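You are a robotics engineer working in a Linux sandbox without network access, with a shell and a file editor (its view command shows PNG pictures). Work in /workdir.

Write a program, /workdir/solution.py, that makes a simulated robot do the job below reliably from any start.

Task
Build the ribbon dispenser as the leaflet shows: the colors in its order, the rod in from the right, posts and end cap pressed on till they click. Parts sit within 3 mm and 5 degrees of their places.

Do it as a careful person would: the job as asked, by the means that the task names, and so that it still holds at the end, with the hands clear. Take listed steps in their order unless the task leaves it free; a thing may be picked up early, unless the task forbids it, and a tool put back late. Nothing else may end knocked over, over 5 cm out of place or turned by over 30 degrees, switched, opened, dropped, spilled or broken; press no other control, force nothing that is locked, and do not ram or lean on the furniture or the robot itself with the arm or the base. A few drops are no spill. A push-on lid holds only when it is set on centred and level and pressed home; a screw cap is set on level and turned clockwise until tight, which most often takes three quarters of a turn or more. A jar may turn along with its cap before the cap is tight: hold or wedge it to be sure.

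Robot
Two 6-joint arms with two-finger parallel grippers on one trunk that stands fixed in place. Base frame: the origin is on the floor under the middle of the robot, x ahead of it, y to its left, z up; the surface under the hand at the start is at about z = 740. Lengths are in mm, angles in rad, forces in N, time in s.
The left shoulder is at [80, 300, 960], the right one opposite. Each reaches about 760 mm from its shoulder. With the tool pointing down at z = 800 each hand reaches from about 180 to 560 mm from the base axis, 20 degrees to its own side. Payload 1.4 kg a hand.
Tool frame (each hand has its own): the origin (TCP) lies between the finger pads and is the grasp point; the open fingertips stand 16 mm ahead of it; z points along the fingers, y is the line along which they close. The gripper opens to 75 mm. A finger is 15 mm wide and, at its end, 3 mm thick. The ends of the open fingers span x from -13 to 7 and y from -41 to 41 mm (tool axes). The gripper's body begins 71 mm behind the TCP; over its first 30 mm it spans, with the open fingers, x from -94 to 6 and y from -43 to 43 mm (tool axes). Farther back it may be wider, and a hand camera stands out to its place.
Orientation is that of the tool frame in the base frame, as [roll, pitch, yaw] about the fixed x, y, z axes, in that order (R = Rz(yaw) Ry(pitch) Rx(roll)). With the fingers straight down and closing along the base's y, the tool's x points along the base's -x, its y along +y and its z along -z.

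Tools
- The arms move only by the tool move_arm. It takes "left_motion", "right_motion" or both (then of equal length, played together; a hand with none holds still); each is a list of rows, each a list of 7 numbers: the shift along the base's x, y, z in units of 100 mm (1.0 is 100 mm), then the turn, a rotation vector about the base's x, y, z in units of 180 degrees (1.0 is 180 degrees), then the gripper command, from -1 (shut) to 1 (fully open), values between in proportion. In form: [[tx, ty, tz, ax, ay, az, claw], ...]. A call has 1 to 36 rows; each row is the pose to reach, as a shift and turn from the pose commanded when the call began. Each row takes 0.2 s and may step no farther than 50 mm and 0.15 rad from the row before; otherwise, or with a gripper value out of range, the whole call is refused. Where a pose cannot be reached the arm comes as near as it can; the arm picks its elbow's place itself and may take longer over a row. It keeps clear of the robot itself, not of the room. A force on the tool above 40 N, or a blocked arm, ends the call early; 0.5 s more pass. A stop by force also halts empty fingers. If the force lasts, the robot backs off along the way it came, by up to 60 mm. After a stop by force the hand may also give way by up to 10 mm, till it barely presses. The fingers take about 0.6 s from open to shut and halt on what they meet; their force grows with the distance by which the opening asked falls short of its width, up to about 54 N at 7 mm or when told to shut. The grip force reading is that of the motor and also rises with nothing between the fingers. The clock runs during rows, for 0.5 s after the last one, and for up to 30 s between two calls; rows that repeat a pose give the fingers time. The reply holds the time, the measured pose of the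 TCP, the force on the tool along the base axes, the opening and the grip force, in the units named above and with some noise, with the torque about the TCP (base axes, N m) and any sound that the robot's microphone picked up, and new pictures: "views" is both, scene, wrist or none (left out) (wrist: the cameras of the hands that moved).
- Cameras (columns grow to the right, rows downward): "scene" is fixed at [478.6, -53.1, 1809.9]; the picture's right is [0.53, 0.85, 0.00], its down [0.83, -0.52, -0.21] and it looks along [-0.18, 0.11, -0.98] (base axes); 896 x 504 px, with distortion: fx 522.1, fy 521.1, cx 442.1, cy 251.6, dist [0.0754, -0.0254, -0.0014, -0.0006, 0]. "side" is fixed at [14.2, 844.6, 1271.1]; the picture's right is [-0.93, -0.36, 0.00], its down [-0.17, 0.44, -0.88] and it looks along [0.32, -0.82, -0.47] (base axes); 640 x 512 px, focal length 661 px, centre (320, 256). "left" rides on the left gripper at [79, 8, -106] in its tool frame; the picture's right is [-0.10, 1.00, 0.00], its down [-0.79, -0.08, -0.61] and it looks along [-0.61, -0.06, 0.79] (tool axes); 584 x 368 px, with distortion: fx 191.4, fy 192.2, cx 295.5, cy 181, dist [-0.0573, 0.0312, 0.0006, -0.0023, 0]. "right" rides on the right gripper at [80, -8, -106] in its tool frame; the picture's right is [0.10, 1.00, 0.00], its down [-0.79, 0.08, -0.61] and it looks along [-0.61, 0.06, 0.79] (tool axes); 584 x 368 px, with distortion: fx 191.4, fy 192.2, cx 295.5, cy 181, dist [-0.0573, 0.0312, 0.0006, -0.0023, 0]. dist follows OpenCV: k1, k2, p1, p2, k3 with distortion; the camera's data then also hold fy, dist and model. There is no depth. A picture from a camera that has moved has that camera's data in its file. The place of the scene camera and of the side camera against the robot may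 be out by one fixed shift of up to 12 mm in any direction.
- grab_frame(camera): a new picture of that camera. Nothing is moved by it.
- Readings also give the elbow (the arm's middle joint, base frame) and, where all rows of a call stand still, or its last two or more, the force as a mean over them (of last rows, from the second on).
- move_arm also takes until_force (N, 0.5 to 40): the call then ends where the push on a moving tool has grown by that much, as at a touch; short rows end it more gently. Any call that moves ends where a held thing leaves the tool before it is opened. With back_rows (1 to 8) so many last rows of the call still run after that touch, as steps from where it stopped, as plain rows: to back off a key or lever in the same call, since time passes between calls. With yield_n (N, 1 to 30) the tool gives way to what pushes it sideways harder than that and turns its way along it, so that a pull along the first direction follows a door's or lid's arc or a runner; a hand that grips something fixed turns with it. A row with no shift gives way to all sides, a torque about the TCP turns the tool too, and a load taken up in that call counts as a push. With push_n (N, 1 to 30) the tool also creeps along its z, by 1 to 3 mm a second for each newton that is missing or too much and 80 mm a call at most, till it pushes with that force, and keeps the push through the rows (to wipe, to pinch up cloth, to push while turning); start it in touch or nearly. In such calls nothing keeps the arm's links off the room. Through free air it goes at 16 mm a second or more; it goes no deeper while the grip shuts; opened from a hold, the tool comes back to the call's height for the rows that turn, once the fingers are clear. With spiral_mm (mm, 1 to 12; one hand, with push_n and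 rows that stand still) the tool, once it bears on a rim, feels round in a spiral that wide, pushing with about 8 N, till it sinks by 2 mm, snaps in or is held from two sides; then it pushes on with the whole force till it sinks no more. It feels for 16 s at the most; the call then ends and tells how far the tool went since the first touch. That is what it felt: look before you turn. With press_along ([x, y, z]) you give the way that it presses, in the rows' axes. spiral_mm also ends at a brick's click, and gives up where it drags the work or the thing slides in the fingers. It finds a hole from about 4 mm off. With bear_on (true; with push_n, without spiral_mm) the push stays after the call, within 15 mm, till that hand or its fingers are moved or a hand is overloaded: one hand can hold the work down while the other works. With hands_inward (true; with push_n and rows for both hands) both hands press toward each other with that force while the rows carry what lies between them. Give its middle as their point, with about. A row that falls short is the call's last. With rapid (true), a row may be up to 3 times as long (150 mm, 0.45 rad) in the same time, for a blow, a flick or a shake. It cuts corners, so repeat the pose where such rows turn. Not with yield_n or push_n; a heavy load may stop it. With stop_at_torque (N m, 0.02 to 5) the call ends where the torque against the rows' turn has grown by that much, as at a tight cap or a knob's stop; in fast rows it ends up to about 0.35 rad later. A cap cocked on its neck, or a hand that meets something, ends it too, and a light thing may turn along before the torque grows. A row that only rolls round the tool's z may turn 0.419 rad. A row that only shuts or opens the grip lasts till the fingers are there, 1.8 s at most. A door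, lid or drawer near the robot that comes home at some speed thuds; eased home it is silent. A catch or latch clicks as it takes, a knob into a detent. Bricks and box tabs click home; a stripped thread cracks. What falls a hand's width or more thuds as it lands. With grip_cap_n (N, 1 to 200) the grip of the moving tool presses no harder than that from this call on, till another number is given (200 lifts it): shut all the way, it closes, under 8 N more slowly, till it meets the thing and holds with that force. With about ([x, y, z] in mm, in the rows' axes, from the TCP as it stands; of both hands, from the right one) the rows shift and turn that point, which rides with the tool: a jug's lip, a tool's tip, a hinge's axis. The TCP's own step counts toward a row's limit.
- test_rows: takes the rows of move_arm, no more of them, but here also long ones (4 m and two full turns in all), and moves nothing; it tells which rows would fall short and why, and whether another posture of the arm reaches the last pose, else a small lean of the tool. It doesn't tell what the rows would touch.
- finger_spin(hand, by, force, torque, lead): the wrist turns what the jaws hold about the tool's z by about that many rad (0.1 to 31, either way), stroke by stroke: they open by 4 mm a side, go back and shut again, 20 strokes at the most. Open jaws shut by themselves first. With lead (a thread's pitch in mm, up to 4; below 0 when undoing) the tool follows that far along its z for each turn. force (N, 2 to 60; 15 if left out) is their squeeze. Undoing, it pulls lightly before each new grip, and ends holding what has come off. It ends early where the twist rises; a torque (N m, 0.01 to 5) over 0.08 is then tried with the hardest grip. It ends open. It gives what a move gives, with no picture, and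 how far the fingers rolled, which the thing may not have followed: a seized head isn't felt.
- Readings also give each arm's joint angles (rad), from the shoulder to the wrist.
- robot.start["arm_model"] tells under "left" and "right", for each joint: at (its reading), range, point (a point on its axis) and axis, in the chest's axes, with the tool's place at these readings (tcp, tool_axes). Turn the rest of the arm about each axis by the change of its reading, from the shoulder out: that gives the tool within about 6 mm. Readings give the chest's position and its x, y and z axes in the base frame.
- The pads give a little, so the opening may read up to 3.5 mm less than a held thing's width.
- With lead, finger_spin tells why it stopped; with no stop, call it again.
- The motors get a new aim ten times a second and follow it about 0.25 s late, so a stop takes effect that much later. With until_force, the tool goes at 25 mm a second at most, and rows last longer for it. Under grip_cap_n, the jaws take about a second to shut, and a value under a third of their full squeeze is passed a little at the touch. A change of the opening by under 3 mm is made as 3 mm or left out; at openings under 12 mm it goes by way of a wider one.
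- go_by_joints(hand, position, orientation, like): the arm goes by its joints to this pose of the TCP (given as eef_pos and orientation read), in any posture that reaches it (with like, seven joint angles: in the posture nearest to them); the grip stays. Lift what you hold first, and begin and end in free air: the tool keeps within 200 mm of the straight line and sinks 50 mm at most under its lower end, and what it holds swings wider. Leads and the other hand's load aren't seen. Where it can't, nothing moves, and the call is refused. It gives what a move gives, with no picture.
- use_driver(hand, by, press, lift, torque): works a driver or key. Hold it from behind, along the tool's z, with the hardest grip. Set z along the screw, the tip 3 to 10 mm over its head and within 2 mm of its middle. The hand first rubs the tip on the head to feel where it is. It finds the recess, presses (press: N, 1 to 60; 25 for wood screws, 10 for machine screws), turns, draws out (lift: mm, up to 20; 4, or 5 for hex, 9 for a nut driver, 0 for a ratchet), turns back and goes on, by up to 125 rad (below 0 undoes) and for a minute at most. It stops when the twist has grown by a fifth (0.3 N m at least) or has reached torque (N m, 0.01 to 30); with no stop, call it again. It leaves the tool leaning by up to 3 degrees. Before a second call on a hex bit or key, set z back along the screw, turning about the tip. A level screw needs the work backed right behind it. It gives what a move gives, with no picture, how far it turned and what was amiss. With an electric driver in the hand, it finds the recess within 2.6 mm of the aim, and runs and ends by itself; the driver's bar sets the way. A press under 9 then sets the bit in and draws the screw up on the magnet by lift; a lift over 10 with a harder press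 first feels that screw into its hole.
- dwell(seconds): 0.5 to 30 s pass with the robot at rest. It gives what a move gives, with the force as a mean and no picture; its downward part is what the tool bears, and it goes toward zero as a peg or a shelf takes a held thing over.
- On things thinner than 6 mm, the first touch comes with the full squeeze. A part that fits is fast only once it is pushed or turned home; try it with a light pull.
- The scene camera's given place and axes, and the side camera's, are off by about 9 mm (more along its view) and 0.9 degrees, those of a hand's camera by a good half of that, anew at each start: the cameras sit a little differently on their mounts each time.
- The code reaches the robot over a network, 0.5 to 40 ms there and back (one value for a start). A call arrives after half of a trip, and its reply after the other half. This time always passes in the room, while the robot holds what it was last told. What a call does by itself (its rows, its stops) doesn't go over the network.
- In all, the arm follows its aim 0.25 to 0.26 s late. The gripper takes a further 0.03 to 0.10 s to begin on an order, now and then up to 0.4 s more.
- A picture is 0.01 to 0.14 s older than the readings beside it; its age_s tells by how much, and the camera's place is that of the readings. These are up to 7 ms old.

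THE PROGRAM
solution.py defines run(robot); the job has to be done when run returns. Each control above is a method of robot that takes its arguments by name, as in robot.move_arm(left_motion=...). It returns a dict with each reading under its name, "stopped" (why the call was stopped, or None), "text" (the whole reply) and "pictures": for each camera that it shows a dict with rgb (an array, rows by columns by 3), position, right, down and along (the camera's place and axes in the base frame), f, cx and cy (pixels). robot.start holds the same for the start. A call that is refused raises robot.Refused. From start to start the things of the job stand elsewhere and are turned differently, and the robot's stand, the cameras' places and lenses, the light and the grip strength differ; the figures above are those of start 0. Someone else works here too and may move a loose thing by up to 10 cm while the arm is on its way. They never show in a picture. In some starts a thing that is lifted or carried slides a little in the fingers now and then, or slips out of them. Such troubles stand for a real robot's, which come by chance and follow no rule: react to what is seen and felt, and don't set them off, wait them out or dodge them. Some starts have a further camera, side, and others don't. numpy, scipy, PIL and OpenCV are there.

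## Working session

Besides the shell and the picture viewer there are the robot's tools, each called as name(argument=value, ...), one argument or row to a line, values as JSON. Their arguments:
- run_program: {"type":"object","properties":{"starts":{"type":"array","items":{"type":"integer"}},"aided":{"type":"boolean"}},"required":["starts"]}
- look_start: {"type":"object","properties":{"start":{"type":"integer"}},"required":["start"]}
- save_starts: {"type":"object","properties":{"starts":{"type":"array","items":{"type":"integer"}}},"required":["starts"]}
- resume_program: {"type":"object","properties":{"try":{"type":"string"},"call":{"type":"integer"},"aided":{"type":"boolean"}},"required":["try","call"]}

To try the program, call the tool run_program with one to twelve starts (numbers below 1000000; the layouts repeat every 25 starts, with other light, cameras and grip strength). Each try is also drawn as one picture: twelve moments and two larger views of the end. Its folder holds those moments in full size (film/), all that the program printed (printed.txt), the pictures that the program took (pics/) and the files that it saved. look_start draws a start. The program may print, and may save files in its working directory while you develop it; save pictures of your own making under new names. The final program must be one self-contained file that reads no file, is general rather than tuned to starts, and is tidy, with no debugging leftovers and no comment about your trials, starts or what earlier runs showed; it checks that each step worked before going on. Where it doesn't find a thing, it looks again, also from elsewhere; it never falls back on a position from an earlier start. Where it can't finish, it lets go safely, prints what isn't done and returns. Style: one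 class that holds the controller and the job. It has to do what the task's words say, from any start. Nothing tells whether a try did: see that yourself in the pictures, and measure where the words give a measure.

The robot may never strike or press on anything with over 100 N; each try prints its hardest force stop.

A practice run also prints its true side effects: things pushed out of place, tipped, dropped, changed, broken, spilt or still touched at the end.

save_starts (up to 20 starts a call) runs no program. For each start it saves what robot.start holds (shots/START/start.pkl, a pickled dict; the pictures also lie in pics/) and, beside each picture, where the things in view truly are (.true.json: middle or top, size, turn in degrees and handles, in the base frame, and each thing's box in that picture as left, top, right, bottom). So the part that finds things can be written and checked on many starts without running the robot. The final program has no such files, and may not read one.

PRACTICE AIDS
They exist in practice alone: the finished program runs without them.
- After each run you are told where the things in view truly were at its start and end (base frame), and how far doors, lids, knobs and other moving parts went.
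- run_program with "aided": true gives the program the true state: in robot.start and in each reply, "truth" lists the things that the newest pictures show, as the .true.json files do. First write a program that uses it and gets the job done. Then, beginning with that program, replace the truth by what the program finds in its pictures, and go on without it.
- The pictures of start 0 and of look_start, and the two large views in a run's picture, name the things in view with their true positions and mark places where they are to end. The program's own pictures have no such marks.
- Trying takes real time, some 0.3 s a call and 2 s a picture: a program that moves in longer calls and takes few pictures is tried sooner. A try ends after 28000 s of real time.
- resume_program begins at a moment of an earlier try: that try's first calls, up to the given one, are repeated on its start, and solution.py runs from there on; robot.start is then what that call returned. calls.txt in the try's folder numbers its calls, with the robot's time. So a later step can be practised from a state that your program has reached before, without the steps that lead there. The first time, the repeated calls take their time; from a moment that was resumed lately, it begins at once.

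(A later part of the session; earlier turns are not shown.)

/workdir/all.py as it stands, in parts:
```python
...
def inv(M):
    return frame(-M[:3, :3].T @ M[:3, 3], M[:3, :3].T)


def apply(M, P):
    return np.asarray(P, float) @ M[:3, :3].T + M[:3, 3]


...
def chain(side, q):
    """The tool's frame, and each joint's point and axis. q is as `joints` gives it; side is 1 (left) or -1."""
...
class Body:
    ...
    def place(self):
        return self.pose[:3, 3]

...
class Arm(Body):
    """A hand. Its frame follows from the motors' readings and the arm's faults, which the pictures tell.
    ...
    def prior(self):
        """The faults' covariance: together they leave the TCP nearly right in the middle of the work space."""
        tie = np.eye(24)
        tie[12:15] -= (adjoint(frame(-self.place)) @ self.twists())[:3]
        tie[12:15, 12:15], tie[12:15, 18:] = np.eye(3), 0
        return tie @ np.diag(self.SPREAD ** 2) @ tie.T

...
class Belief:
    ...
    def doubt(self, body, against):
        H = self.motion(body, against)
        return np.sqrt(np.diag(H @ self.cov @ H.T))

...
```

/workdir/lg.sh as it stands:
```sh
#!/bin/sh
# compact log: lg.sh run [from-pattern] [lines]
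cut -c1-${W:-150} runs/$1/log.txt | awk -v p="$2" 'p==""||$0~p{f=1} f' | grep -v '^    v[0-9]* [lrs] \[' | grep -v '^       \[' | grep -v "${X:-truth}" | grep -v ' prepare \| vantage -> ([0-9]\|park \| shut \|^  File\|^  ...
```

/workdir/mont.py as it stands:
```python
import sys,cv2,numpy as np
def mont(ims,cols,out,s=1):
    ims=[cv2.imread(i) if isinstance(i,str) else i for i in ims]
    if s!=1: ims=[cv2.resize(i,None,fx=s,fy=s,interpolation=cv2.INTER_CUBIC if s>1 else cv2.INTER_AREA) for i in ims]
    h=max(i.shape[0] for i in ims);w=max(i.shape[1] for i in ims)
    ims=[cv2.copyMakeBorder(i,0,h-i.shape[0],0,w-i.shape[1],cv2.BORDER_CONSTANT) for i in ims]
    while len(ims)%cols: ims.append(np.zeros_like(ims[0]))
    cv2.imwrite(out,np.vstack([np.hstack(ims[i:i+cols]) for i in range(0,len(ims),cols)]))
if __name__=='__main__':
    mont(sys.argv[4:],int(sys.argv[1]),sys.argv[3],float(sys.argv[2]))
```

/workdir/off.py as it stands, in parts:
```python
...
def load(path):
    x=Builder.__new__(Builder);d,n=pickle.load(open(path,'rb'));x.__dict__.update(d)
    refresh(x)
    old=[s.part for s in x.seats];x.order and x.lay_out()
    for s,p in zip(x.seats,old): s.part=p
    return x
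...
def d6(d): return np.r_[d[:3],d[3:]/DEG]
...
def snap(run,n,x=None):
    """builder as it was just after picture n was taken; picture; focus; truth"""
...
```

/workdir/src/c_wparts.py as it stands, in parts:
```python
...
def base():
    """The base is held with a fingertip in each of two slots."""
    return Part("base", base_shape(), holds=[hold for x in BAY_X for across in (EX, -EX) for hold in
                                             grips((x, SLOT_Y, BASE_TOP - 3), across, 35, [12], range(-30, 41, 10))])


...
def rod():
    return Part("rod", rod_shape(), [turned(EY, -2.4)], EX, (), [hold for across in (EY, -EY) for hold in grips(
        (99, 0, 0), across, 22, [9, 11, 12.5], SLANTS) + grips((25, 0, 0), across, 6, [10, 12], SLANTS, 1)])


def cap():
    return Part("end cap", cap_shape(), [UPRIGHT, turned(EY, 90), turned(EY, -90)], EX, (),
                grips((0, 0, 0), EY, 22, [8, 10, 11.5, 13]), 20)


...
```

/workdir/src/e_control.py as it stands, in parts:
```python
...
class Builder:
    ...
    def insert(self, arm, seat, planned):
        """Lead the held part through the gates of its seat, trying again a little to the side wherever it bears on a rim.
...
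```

```bash
cd /workdir && cut -c1-170 runs/021_start17/log.txt | head -60 | grep -v '^       \[' ; echo ...; cut -c1-170 runs/021_start17/log.txt | awk '/^100 151s fit/{f=1} f' | head -28; python3 - <<'E'
import sys;sys.path.insert(0,'/workdir')
from off import *
for n in range(3,34):
    x,p,f,t=snap('021_start17',n)
    b=[q['centre'] for q in t or [] if q['name']=='dispenser base']
    print(n,p.camera.name,x.base.place.round(),b,'L',(x.left.faults[:6]*1000).round(),(x.left.place-chain(1,x.left.q)[0][:3,3]).round(),'R',(x.right.faults[:6]*1000).round(),(x.right.place-chain(-1,x.right.q)[0][:3,3]).round())
E
```

```text
2 2s park left
2 2s park right
    v1 s []  
    v1 find1 rod board True [ 540.6 -253.3  740. ] z [-0.0, 0.0, 1.0] x [0.39, -0.92, 0.0] 1.8s [1387, 0] []
    v1 find1 spool board True [505.8 315.4 740. ] z [0.0, -0.0, 1.0] x [-0.16, -0.99, -0.0] 1.9s [596, 0] []
    v1 find1 base True [545.   10.8 740. ] z [-0.0, -0.0, 1.0] x [0.99, -0.11, 0.0] 0.9s [737, 616, 0] []
    v1 find1 post True [ 519.  -284.1  756.1] z [-0.95, -0.31, 0.0] x [-0.0, 0.0, -1.0] 0.8s [14, 13, 12] []
    v1 find1 post True [ 465.1 -252.6  755.9] z [0.66, -0.75, -0.01] x [-0.0, 0.01, -1.0] 0.5s [14, 9, 0] []
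  vantage -> (2.9 <455 -244 862|yaw -7 lean 23 side -4>) 0.1s
    v2 find1 rod board False [ 555.  -253.8  740. ] z [0.0, -0.0, 1.0] x [0.4, -0.92, -0.0] 0.9s [2059, 1675, 0] [2490, 30]
    v2 r [rod ] base9 rod 8 bar9 rod9 end 9 
  vantage -> (2.9 <444 -13 850|yaw 30 lean 33 side 2>) 0.1s
    v3 find1 base False [555.   12.4 740. ] z [-0.0, -0.0, 1.0] x [0.99, -0.1, 0.0] 0.2s [1348, 1152] [1758, 30]
    v3 r [base] base8 spoo9 rod 9 bar9 rod10 divi8 divi4 divi6 divi6 divi8 gree8 pink8 purp7 yell6 
  vantage -> (3.6 <473 299 898|yaw 42 lean 8 side 0>) 0.2s
    v4 find1 spool board True [536.4 318.7 740.1] z [-0.0, 0.0, 1.0] x [-0.09, -1.0, 0.0] 1.1s [2012, 0] [2002, 30]
    v4 l [spoo] base5 spoo2 spoo8 divi8 divi9 divi9 divi9 divi9 gree8 pink8 purp8 yell8 
  vantage -> (3.0 <472 53 873|yaw -21 lean 25 side 4>) 0.1s
9 21s park right
    v5 find1 rod board True [ 587.1 -255.6  740. ] z [-0.0, 0.0, 1.0] x [0.44, -0.9, 0.0] 2.0s [817, 0] [20]
    v5 l [base] base3 base8 spoo0 spoo0 spoo10 rod 1 rod 1 rod 4 bar8 rod9 divi10 gree8 pink7 purp5 end 9 
12 32s place_base
  site -> <458 8 740|yaw -90 lean -180 side 0> 0.1s
12 32s take left base <-63 24 34|yaw 90 lean -20 side 0> 35 4
    v6 l [base] base9 rod 10 
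    v7 l [base] base9 rod 10 
    shut 35.1 55.9
        truth dispenser base [561, 16, 758] -4.0 0
        truth dispenser base [541, 14, 758] -3.0 0
        truth dispenser base [512, 8, 758] -5.0 0
        truth dispenser base [487, 10, 758] -6.0 0
        truth dispenser base [472, 10, 758] -5.0 0
        truth dispenser base [456, 9, 758] -6.0 0
        truth dispenser base [453, 9, 758] -6.0 0
        truth dispenser base [455, 15, 758] -13.0 0
        truth dispenser base [457, 17, 758] -24.0 0
        truth dispenser base [449, 5, 758] -39.0 0
    v8 l [base] base9 spoo10 rod 9 bar9 rod10 divi9 divi9 divi9 divi10 purp9 yell5 
  site -> <458 8 740|yaw -90 lean -180 side 0> 0.0s
36 64s take left base <-63 17 34|yaw 90 lean 10 side 0> 35 4
    v9 l [base] base8 spoo9 rod 9 rod10 divi9 divi9 divi9 divi8 divi8 gree9 yell7 
    shut 34.9 56.3
        truth dispenser base [450, 12, 758] -58.0 0
        truth dispenser base [453, 12, 758] -64.0 0
...
100 151s fit divider
100 151s prepare divider divider
  plan -> (left <0 -3 20|yaw 90 lean 20 side 0> 6 <499 -38 805|yaw 0 lean 20 side 0> None) 0.1s
100 151s take left divider <0 -3 20|yaw 90 lean 20 side 0> 6 16
    v24 l [divi] base8 spoo9 rod 5 rod4 divi8 divi8 divi1 divi1 divi8 gree8 pink8 purp7 yell8 
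    shut 5.5 56.7
    v25 l [base,divi] base9 spoo9 rod 9 bar9 rod9 divi9 divi7 divi6 divi9 gree8 pink8 purp7 yell10 end 8 
107 166s insert left divider <499 -38 805|yaw 0 lean 20 side 0>
      off 21.7 [-27.9 -37.3   0. ] F [-1.8  0.5  8.7]
    v26 l [base,divi] base9 spoo9 rod 9 bar9 rod9 divi8 divi8 divi5 divi9 gree8 pink7 end 8 
      off 17.6 [-13.7 -14.9   0. ] F [-3.1  1.4  5.2]
      off 16.7 [-14.2 -16.4   0. ] F [-2.2  1.7  5.9]
      off 16.0 [-13.3 -17.2   0. ] F [-3.6  0.6  9.2]
  vantage -> (4.2 <489 -213 874|yaw 63 lean 47 side 3>) 0.2s
    v27 l [base,divi] base9 spoo9 rod 9 bar9 rod9 divi9 divi7 divi5 divi9 gree7 pink8 end 9 
    v28 find1 base True [443.    1.9 740. ] z [-0.0, -0.0, 1.0] x [-0.0, -1.0, -0.0] 1.6s [601, 0] [124]
    v28 find1 rod board True [ 549.8 -252.   740. ] z [-0.0, 0.0, 1.0] x [0.42, -0.91, 0.0] 2.7s [1897, 0] [20]
    v28 r [base,divi] base3 base2 spoo3 rod 0 rod 0 rod 4 bar10 rod9 divi5 divi4 divi4 divi4 divi4 divi3 MISSED base
HALT the base is not where it was
119 188s fit divider
  vantage -> (inf None) 4.9s
  vantage -> (inf None) 5.5s
  vantage -> (inf None) 5.2s
  vantage -> (inf None) 5.7s
  vantage -> (inf None) 6.0s
  vantage -> (inf None) 6.5s
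HALT the base is nowhere to be seen
120 220s fit divider
3 right [553.  13. 740.] [[563.0, 12.0, 758.0]] L [ 0.  5. -1.  8.  0.  0.] [ 1. -2. -1.] R [ 3.  2.  3. 23. 12. 19.] [-5. -9. -6.]
4 left [555.  13. 740.] [[563.0, 12.0, 758.0]] L [ 0.  5. -1.  8.  0.  0.] [-1.  1. -0.] R [  8.  12. -11.  17.   3.  27.] [-7. -3. -5.]
5 left [549.  15. 740.] [[563.0, 12.0, 758.0]] L [ -6.  16.   4.  42.   5. -57.] [  3.   9. -10.] R [ 21.  14. -10.  11.   8.  22.] [-0. -4.  0.]
6 left [574.  13. 740.] [[563.0, 12.0, 758.0]] L [ 16.  29.   9.  43.  22. -25.] [ 13.   7. -14.] R [ 24.  14. -10.   9.   8.  22.] [-2. -5.  0.]
7 left [576.  17. 740.] [[563.0, 12.0, 758.0]] L [ 18.  26.  25.  35.  22. -20.] [ 12.   7. -13.] R [ 25.  14. -10.   9.   8.  22.] [-2. -5.  0.]
8 left [468.  14. 740.] [[454.0, 14.0, 758.0]] L [ 19.  27.  27.  33.  22. -19.] [  7.  10. -11.] R [ 25.  14. -10.   9.   8.  22.] [-2. -5.  0.]
9 left [468.  13. 740.] [[454.0, 14.0, 758.0]] L [ 22.  26.  28.  37.  20. -16.] [14. 13. -8.] R [ 25.  15. -10.   9.   8.  22.] [-2. -5.  0.]
10 left [477.   4. 740.] [[463.0, 4.0, 758.0]] L [28. 28. 29. 41. 16. -6.] [ 11.  14. -14.] R [ 25.  14. -10.   9.   8.  22.] [-3. -5.  0.]
11 left [478.   4. 740.] [[463.0, 4.0, 758.0]] L [26. 26. 31. 44. 17. -8.] [ 6.  2. -5.] R [ 26.  15. -10.   8.   8.  22.] [-3. -5.  0.]
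12 left [481.   4. 740.] [[463.0, 4.0, 758.0]] L [31. 14. 37. 55. 21. -1.] [ 6.  3. -7.] R [ 27.  15. -10.   7.   8.  22.] [-3. -6.  0.]
13 left [481.   4. 740.] [[463.0, 4.0, 758.0]] L [32. 14. 37. 55. 21. -0.] [  4.  20. -13.] R [ 27.  15. -10.   7.   8.  22.] [-3. -5.  0.]
14 left [481.   4. 740.] [[463.0, 4.0, 758.0]] L [31. 15. 40. 51. 21. -0.] [12. 15. -9.] R [ 27.  15. -10.   7.   8.  22.] [-3. -6.  0.]
15 left [481.   4. 740.] [[463.0, 4.0, 758.0]] L [31. 15. 39. 52. 21. -1.] [  8.  16. -12.] R [ 27.  15. -10.   7.   8.  22.] [-3. -6.  0.]
16 left [481.   4. 740.] [[463.0, 4.0, 758.0]] L [31. 15. 41. 50. 21. -1.] [ 4. -2. -6.] R [ 27.  15. -10.   7.   8.  22.] [-3. -6.  0.]
17 left [482.   4. 740.] [[463.0, 4.0, 758.0]] L [34. 14. 37. 56. 23.  3.] [ -0.  26. -17.] R [ 27.  16. -11.   7.   8.  22.] [-4. -6.  0.]
18 left [482.   4. 740.] [[463.0, 4.0, 758.0]] L [34. 14. 39. 53. 23.  3.] [  9.  20. -13.] R [ 27.  16. -11.   7.   8.  22.] [-4. -6.  0.]
19 left [482.   4. 740.] [[463.0, 4.0, 758.0]] L [34. 14. 39. 53. 23.  3.] [  5.  21. -15.] R [ 27.  16. -11.   7.   8.  22.] [-4. -6.  0.]
20 left [482.   4. 740.] [[463.0, 4.0, 758.0]] L [34. 15. 41. 51. 23.  3.] [  2.  -6. -10.] R [ 27.  15. -11.   7.   8.  22.] [-4. -6.  0.]
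21 left [483.   3. 740.] [[463.0, 4.0, 758.0]] L [35. 13. 33. 60. 24.  6.] [  9.  25. -17.] R [ 28.  16. -11.   7.   8.  22.] [-4. -6.  0.]
22 left [482.   3. 740.] [[463.0, 4.0, 758.0]] L [35. 15. 35. 58. 24.  6.] [ 19.  18. -14.] R [ 28.  16. -11.   7.   8.  22.] [-4. -6.  0.]
23 left [483.   3. 740.] [[463.0, 4.0, 758.0]] L [35. 14. 34. 58. 24.  6.] [ 13.  19. -16.] R [ 28.  16. -11.   7.   8.  22.] [-4. -6.  0.]
24 left [482.   3. 740.] [[463.0, 4.0, 758.0]] L [35. 15. 36. 56. 24.  6.] [  1.  -9. -11.] R [ 28.  16. -11.   7.   8.  22.] [-4. -5.  0.]
25 left [483.   3. 740.] [[463.0, 4.0, 758.0]] L [37. 16. 28. 62. 24.  9.] [  1.  32. -16.] R [ 28.  16. -11.   7.   9.  22.] [-4. -5.  0.]
26 left [483.   3. 740.] [[463.0, 4.0, 758.0]] L [37. 17. 29. 60. 24.  9.] [ 13.  24. -15.] R [ 28.  16. -11.   7.   8.  22.] [-4. -5.  0.]
27 left [483.   3. 740.] [[463.0, 4.0, 758.0]] L [37. 17. 30. 59. 24.  9.] [ 11.  23. -16.] R [ 28.  15. -11.   7.   8.  22.] [-13.  -0.  -3.]
28 right [483.   3. 740.] [[463.0, 4.0, 758.0]] L [37. 18. 31. 58. 24.  9.] [ 19.  17. -14.] R [ 28.  15. -11.   7.   8.  22.] [-13.  -0.  -3.]
29 left [442.   3. 740.] [[463.0, 4.0, 758.0]] L [36. 18. 31. 58. 24.  9.] [  3.  16. -15.] R [ 31.  14. -10.   9.   0.  29.] [-14.   0.  -3.]
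30 left [446.   2. 740.] [[463.0, 4.0, 758.0]] L [31. 22. 37. 49. 24.  8.] [  4.  12. -14.] R [ 28.  15. -12.  10.   2.  27.] [-12.  -0.  -4.]
31 right [447.   2. 740.] [[463.0, 4.0, 758.0]] L [29. 24. 39. 45. 24.  7.] [  7.   8. -13.] R [ 27.  15. -13.  11.   2.  27.] [-16.  -3.  -5.]
32 left [446.   3. 740.] [[463.0, 4.0, 758.0]] L [27. 24. 40. 44. 24.  7.] [  6.  10. -13.] R [ 27.   8. -16.  25.   2.  28.] [-14.  -4.  -5.]
33 left [447.   3. 740.] [[463.0, 4.0, 758.0]] L [25. 25. 42. 41. 24.  7.] [ 11.  22. -20.] R [ 27.   7. -17.  27.   3.  28.] [-4. -4. -1.]
```

```bash
cd /workdir && rm -f tmp/a.png; python3 mont.py 2 0.6 tmp/a.png runs/021_start17/v00{3,4,5,6}.jpg
```

```text
(no output)
```

View /workdir/tmp/a.png

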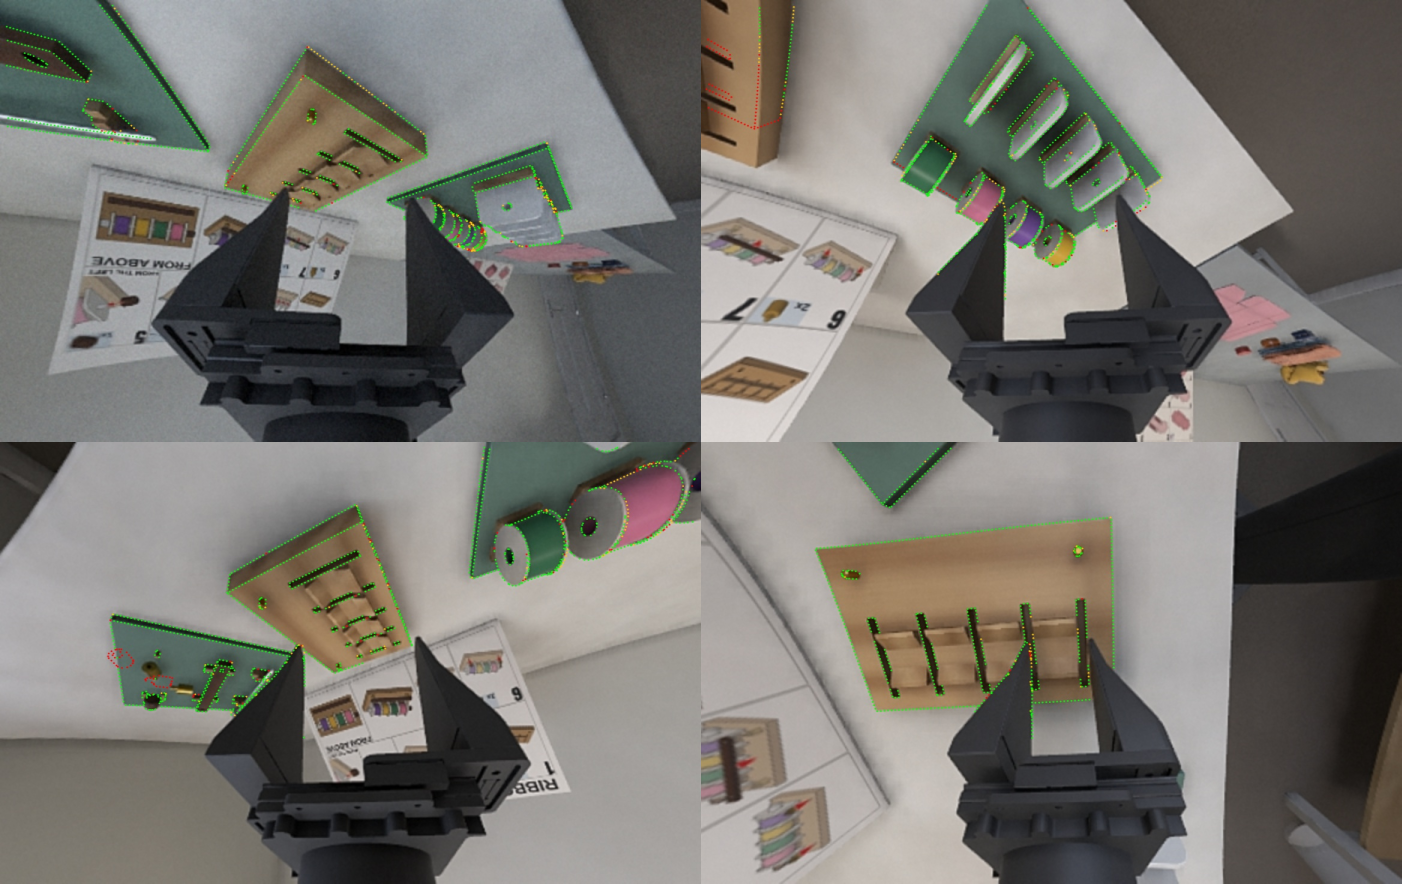

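```bash
cd /workdir && grep -B6 -A6 "left the tool" runs/020_start8/log.txt | cut -c1-150 | grep -v '^    v[0-9]* [lrs] \[' | head -14; rm -f tmp/a.png; python3 mont.py 3 0.42 tmp/a.png runs/021_start8/v04{1,2,3}.jpg runs/021_start1/v0{18,19,20}.jpg; grep -n "156\|155" runs/021_start8/calls.txt | cut -c1-200 | head -4
```

```text
293 496s prepare post post
  plan -> (left <0 3 4|yaw -75 lean 19 side 0> 16 <334 135 785|yaw 17 lean 20 side 0> None) 0.1s
293 496s take left post <0 3 4|yaw -75 lean 19 side 0> 16 16
    shut 14.5 54.2
        truth brass guide post [335, 115, 781] -112.0 0
   ! 299 stopped in row 5 (left hand): the held thing left the tool; the commanded pose is now the measured one
HALT stopped in row 5 (left hand): the held thing left the tool; the commanded pose is now the measured one
301 510s fit post
301 510s prepare post post
  plan -> (left <-1 -2 4|yaw 59 lean 19 side 0> 16 <334 135 785|yaw 17 lean 20 side 0> None) 0.1s
301 510s take left post <-1 -2 4|yaw 59 lean 19 side 0> 16 16
301 510s park right
155:155 239.5 s move_arm
156:156 243.6 s move_arm
```

View /workdir/tmp/a.png

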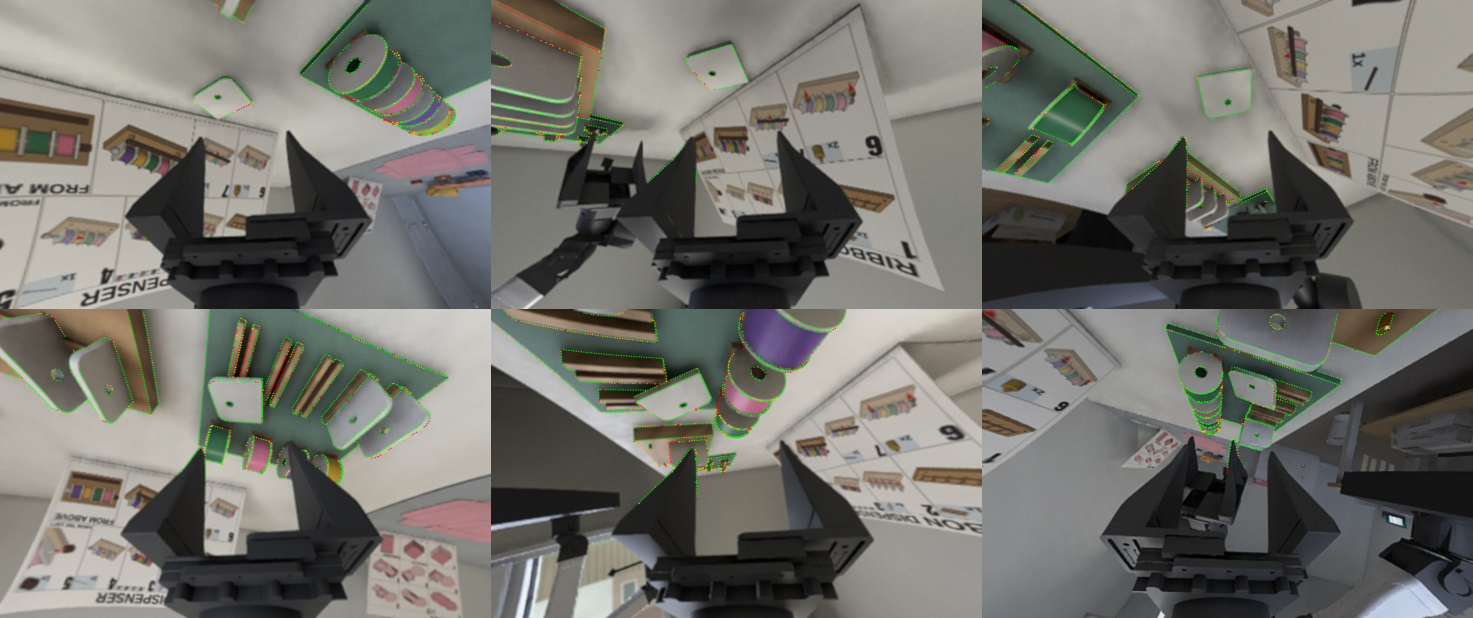

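```bash
cd /workdir && python3 - <<'E'
from off import *
a0={s:Arm('a',s) for s in (1,-1)};P={s:np.linalg.inv(a.prior()+1e-12*np.eye(24)) for s,a in a0.items()}
for run in '021_start17 021_start8 021_start1 021_start4'.split():
    N=len(glob.glob(f'runs/{run}/snap*'));out=[]
    for n in [5,6,7,10,15,20,30,43,60,80,100,N]:
        if n>N: continue
        L=pickle.load(open(f'runs/{run}/snap{n:03d}.pkl','rb'))[0]
        out.append(tuple(int((b[4]['faults']-a0[s].faults)@P[s]@(b[4]['faults']-a0[s].faults)) for b,s in zip(L['bodies'][:2],(1,-1))))
    print(run,out)
E
X=zzz W=170 ./lg.sh 021_start4 "fit bar" 70
```

```text
021_start17 [(16, 31), (68, 46), (88, 47), (89, 54), (247, 64), (91, 67), (214, 71), (247, 59), (110, 82), (99, 91), (76, 84), (59, 87)]
021_start8 [(5, 13), (6, 12), (8, 11), (10, 10), (11, 10), (11, 10), (12, 11), (12, 13), (12, 13)]
021_start1 [(3, 18), (4, 17), (3, 19), (3, 19), (3, 19), (15, 19), (15, 19)]
021_start4 [(24, 29), (32, 25), (33, 25), (39, 28), (40, 28), (44, 28), (42, 29), (42, 29), (39, 44), (47, 42), (40, 44), (40, 43)]
360 593s fit bar
  plan -> (right <1 0 7|180 10 0> 18 <329 110 797|88 10 0> None) 0.0s
360 593s take right bar <1 0 7|180 10 0> 18 16
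        truth dark guide bar [459, -145, 772] -71.0 1
        truth dark guide bar [324, 121, 814] -90.0 1
367 604s insert right bar <329 110 797|88 10 0>
      off 23.4 [-2. -4.  0.]
        truth dark guide bar [328, 121, 805] -91.0 1
      off 15.5 [-1.8 -0.4  0. ]
        truth dark guide bar [328, 120, 801] -91.0 1
      off 11.9 [-1.5 -0.2  0. ]
        truth dark guide bar [328, 118, 801] -91.0 1
        truth dark guide bar [329, 118, 795] -91.0 1
      off 5.4 [1.2 0.4 0. ]
        truth dark guide bar [329, 118, 791] -91.0 0
    misfit bar [0.5 0.3 0.3] [-0. -0.  0.]
376 614s inspect
    v88 find1 base False [377.2 111.9 740.1] z [-0.0, -0.0, 1.0] x [-0.02, -1.0, -0.0] 3.7s [0] [4]
    v89 find1 base True [377.5 111.6 740. ] z [-0.0, 0.0, 1.0] x [-0.02, -1.0, 0.0] 2.1s [665, 0] [512, 30]
    v90 find1 bar False [330.  112.4 790.6] z [-0.04, 0.01, 1.0] x [-0.02, -1.0, 0.01] 0.1s [] [205, 30]
    v91 find1 divider False [398.3 153.4 784.7] z [0.0, -0.0, 1.0] x [-0.02, -1.0, -0.0] 0.8s [0] [84, 30]
    misfit divider [ 0.7 -0.3 -0.5] [0.2 1.4 0.3]
    misfit divider [-0.1 -0.1 -0.3] [-0.   0.2 -0. ]
    misfit divider [-0.2 -0.3 -0.4] [-0.3  0.6 -0.2]
    misfit divider [ 0.7 -0.2 -0.2] [ 0.1 -0.  -0.2]
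    misfit divider [0.4 0.  0. ] [ 0.   0.2 -0.7]
    misfit pink spool [ 0.  -0.2  0. ] [-0.  -0.7 -0.6]
    misfit green spool [-1.1  0.6 -0.5] [-0.  -0.2 -0. ]
    misfit yellow spool [-0.1 -0.9 -0.1] [-0.  -0.9 -1.6]
    misfit purple spool [-1.3  0.8 -0.2] [ 0.   0.5 -0.1]
    misfit rod [ 0.8  0.1 -0. ] [0. 0. 0.]
    misfit end cap [ 2.  -1.1 -0.2] [-0.  -0.   0.4]
    misfit post [-0.1 -0.   0.2] [-0.6 -0.1  0. ]
    misfit post [ 0.1 -0.1 -0.4] [ 0.1  0.1 -0. ]
    misfit bar [0.2 0.6 0.8] [ 2.5 -0.4 -0.1]
388 653s inspect
    misfit divider [ 0.6 -0.2 -0.2] [0.3 1.1 0.1]
    misfit divider [-0.2 -0.  -0.2] [ 0.3 -0.2 -0.1]
    misfit divider [-0.5 -0.3 -0.3] [-0.3  0.7 -0.1]
    misfit divider [ 0.7 -0.  -0.2] [ 0.1  0.2 -0.1]
    misfit divider [0.3 0.  0.1] [-0.   0.1 -0.4]
    misfit pink spool [-0.1 -0.  -0.3] [-0.  -0.8 -0.6]
    misfit green spool [-1.2  0.5 -0.6] [-0.  -1.3 -0.6]
    misfit yellow spool [-0.7 -0.9 -0.2] [-0.  -1.  -1.4]
    misfit purple spool [-1.2  0.8 -0.3] [ 0.  -1.1 -0.2]
    misfit rod [ 0.5  0.2 -0.1] [-0.   0.1  0.1]
    misfit end cap [ 1.4 -1.  -0.3] [-0.  -0.1  0.4]
    misfit post [-0.1 -0.   0.2] [-0.6 -0.1 -0. ]
    misfit bar [0.3 0.8 0.8] [ 3.9 -0.4 -0. ]
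393 668s adjust bar
393 668s take left bar <0 0 7|0 0 0> 18 9
HALT the bar is not where it was
396 679s adjust bar
    v96 find1 bar False [330.6 112.3 790.2] z [-0.07, 0.01, 1.0] x [-0.02, -1.0, 0.01] 0.1s [] [223]
    v97 find1 bar False [330.6 112.3 790.2] z [-0.07, 0.01, 1.0] x [-0.02, -1.0, 0.01] 0.2s [0] []
    v98 find1 bar True [330.6 112.8 789.7] z [-0.05, 0.01, 1.0] x [0.02, 1.0, -0.0] 0.3s [79, 0] []
402 691s pinpoint bar
    v101 find3 bar True [330.4 112.7 790.2] z [-0.07, 0.01, 1.0] x [0.02, 1.0, -0.01] 0.7s [1189, 1188, 1177] [12, 90]
408 706s take left bar <0 0 7|180 0 0> 18 9
410 710s adjust bar
410 710s pinpoint bar
    v105 find3 bar True [330.4 112.2 789.9] z [-0.03, 0.0, 1.0] x [0.02, 1.0, 0.0] 1.1s [958, 954, 942] [12, 90]
419 739s take left bar <0 0 7|180 0 0> 18 9
421 745s adjust bar
421 745s pinpoint bar
    v109 find3 bar True [330.3 112.5 790. ] z [-0.04, 0.0, 1.0] x [0.02, 1.0, -0.0] 0.9s [787, 0] [12, 90]
429 774s take left bar <0 0 7|-180 0 0> 18 9
431 779s adjust bar
431 779s pinpoint bar
    v113 find3 bar False [330.3 112.5 790. ] z [-0.04, 0.0, 1.0] x [0.02, 1.0, -0.0] 0.6s [0] [12, 90]
```

```bash
cd /workdir && grep -n "v09[0-9]\|v9[3-9]\|v10[0-2]" runs/021_start4/log.txt | cut -c1-190 | head -12; rm -f tmp/a.png; python3 mont.py 2 0.6 tmp/a.png runs/021_start4/v0{88,89,95}.jpg runs/021_start4/v102.jpg
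```

```text
506:    v93 l [base,divi,divi,divi,divi,divi,pink,gree,yell,purp,rod,end ,post,post,bar] base7 base7 spoo9 rod 9 bar5 bar5 rod9 divi9 divi9 divi9 divi7 divi7 divi9 gree8 gree7 pink7 pink7 pu
508:    v94 r [base,divi,divi,divi,divi,divi,pink,gree,yell,purp,rod,end ,post,post,bar] base8 spoo7 rod 9 bar6 bar6 rod5 rod5 divi6 divi6 divi8 divi6 divi6 divi6 divi7 divi7 divi7 divi8 gre
526:    v95 l [bar] base6 rod 9 bar3 bar3 divi9 divi8 divi8 divi9 divi8 gree8 pink8 purp7 yell7 MISSED bar
531:    v96 find1 bar False [330.6 112.3 790.2] z [-0.07, 0.01, 1.0] x [-0.02, -1.0, 0.01] 0.1s [] [223]
532:    v96 l [bar] base7 rod 9 bar5 bar5 divi7 divi6 divi7 divi9 gree8 pink8 purp7 yell8 post2 MISSED bar
535:    v97 l [] base8 rod 7 divi9 divi6 divi7 divi10 divi9 pink7 purp6 yell4 end 7 post6 post2 
536:    v97 find1 bar False [330.6 112.3 790.2] z [-0.07, 0.01, 1.0] x [-0.02, -1.0, 0.01] 0.2s [0] []
539:    v98 s [] base7 spoo8 rod 9 rod7 divi8 divi7 divi9 divi8 divi8 gree9 pink9 purp9 yell8 end 6 post1 post3 
540:    v98 find1 bar True [330.6 112.8 789.7] z [-0.05, 0.01, 1.0] x [0.02, 1.0, -0.0] 0.3s [79, 0] []
544:    v99 l [] base9 spoo9 rod 9 rod6 divi9 divi8 divi9 divi8 divi8 gree8 pink8 purp9 yell8 end 9 
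547:    v100 l [] base9 rod 7 divi8 divi8 divi8 divi9 divi9 gree7 pink7 purp7 yell6 end 9 post7 post8 
550:    v101 l [] base7 rod 9 divi8 divi6 divi6 divi6 divi8 gree6 pink8 purp5 yell6 
```

View /workdir/tmp/a.png

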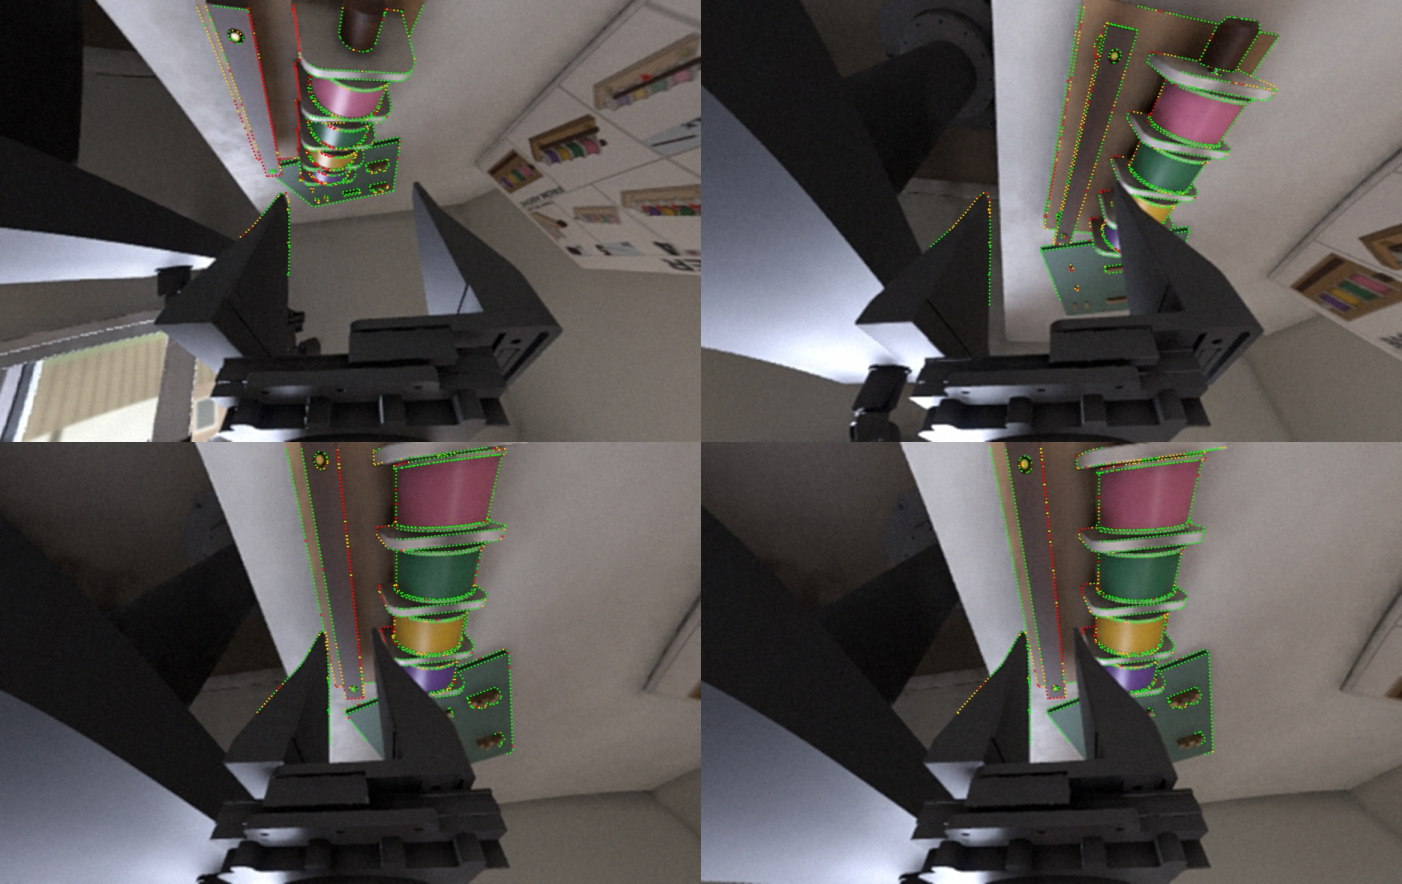

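```bash
cd /workdir && ls start0 start0/pics shots/4/pics | head -30; python3 -c "
import json
d=json.load(open('shots/4/pics/000_scene.true.json'));d=d if isinstance(d,list) else d
print(str(d)[:900])"; python3 - <<'E'
from off import *
for run in ('021_start4',):
    N=len(glob.glob(f'runs/{run}/snap*'))
    x,p,f,t=snap(run,94)
    for q in t:
        if q['name'] in('dispenser base','spool rod','rod end cap'): print(q)
    print(apply(inv(x.base.pose),[x.rod.place,x.cap.place]),d6(x.belief.doubt(x.rod,x.base)))
E
grep -n "truth.*\(spool rod\|end cap\|base\)" runs/021_start4/log.txt | tail -12; grep -n "misfit \(rod\|end\)" runs/021_start4/log.txt | cut -c1-100 | head -4
```

```text
shots/4/pics:
000_left.json
000_left.png
000_left.true.json
000_right.json
000_right.png
000_right.true.json
000_scene.json
000_scene.png
000_scene.true.json
000_side.json
000_side.png
000_side.true.json

start0:
pics

start0/pics:
000_left.json
000_left.png
000_right.json
000_right.png
000_scene.json
000_scene.png
000_side.json
000_side.png
{'time_s': 0.0, 'things': [{'name': 'dispenser base', 'centre': [495.0, 178.0, 758.0], 'size': [216.0, 136.0, 36.0], 'yaw': 101.0, 'tilt': 0, 'foot_top_z': [740.0, 776.0], 'box': [332, 191, 471, 318]}, {'name': 'white divider', 'centre': [363.0, 549.0, 779.0], 'size': [6.0, 70.0, 62.0], 'yaw': -87.0, 'tilt': 0, 'foot_top_z': [748.0, 810.0], 'box': [216, 391, 247, 432]}, {'name': 'white divider', 'centre': [365.0, 503.0, 779.0], 'size': [6.0, 70.0, 62.0], 'yaw': -87.0, 'tilt': 0, 'foot_top_z': [748.0, 810.0], 'box': [243, 377, 272, 418]}, {'name': 'white divider', 'centre': [367.0, 457.0, 779.0], 'size': [6.0, 70.0, 62.0], 'yaw': -87.0, 'tilt': 0, 'foot_top_z': [748.0, 810.0], 'box': [268, 363, 298, 404]}, {'name': 'white divider', 'centre': [370.0, 411.0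, 779.0], 'size': [6.0, 70.0, 62.0], 'yaw': -87.0, 'tilt': 0, 'foot_top_z': [748.0, 810.0], 'box': [294, 349, 322, 391]}, {'name': 'whit
{'name': 'dispenser base', 'centre': [376.0, 118.0, 758.0], 'size': [216.0, 136.0, 36.0], 'yaw': -91.0, 'tilt': 0, 'foot_top_z': [740.0, 776.0]}
{'name': 'spool rod', 'centre': [396.0, 116.0, 794.0], 'size': [22.0, 22.0, 210.0], 'yaw': 179.0, 'tilt': 90, 'foot_top_z': [779.0, 809.0]}
{'name': 'rod end cap', 'centre': [397.0, 217.0, 794.0], 'size': [22.0, 22.0, 22.0], 'yaw': 179.0, 'tilt': 90, 'foot_top_z': [782.0, 806.0]}
[[  -0.88   20.13   53.98]
 [-100.48   18.96   53.7 ]] [1.3  0.6  0.34 0.   0.25 0.25]
327:        truth spool rod [396, 118, 795] 180.0 90
328:        truth spool rod [396, 116, 794] 179.0 90
342:        truth rod end cap [412, -239, 776] -170.0 90
343:        truth rod end cap [401, 257, 797] 159.0 89
345:        truth rod end cap [400, 259, 795] -157.0 91
352:        truth rod end cap [400, 242, 794] -154.0 91
355:        truth rod end cap [400, 240, 797] -140.0 92
357:        truth rod end cap [400, 234, 793] -147.0 92
359:        truth rod end cap [399, 238, 796] -141.0 92
362:        truth rod end cap [398, 230, 796] -144.0 92
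364:        truth rod end cap [398, 221, 795] -145.0 92
372:        truth rod end cap [398, 218, 794] 180.0 90
335:    misfit rod [ 0.4 -0.1 -0. ] [ 0. -0.  0.] doubt [1.1 0.4 0.2 0.  0.1 0.1]
375:    misfit end cap [-1.6 -1.1 -0.4] [-0.  -0.2  0.2] doubt [0.9 0.3 0.3 0.  0.5 0.5]
498:    misfit rod [ 0.8  0.1 -0. ] [0. 0. 0.] doubt [1.7 0.5 0.3 0.  0.2 0.2]
499:    misfit end cap [ 2.  -1.1 -0.2] [-0.  -0.   0.4] doubt [0.2 0.2 0.3 0.  0.5 0.5]
```

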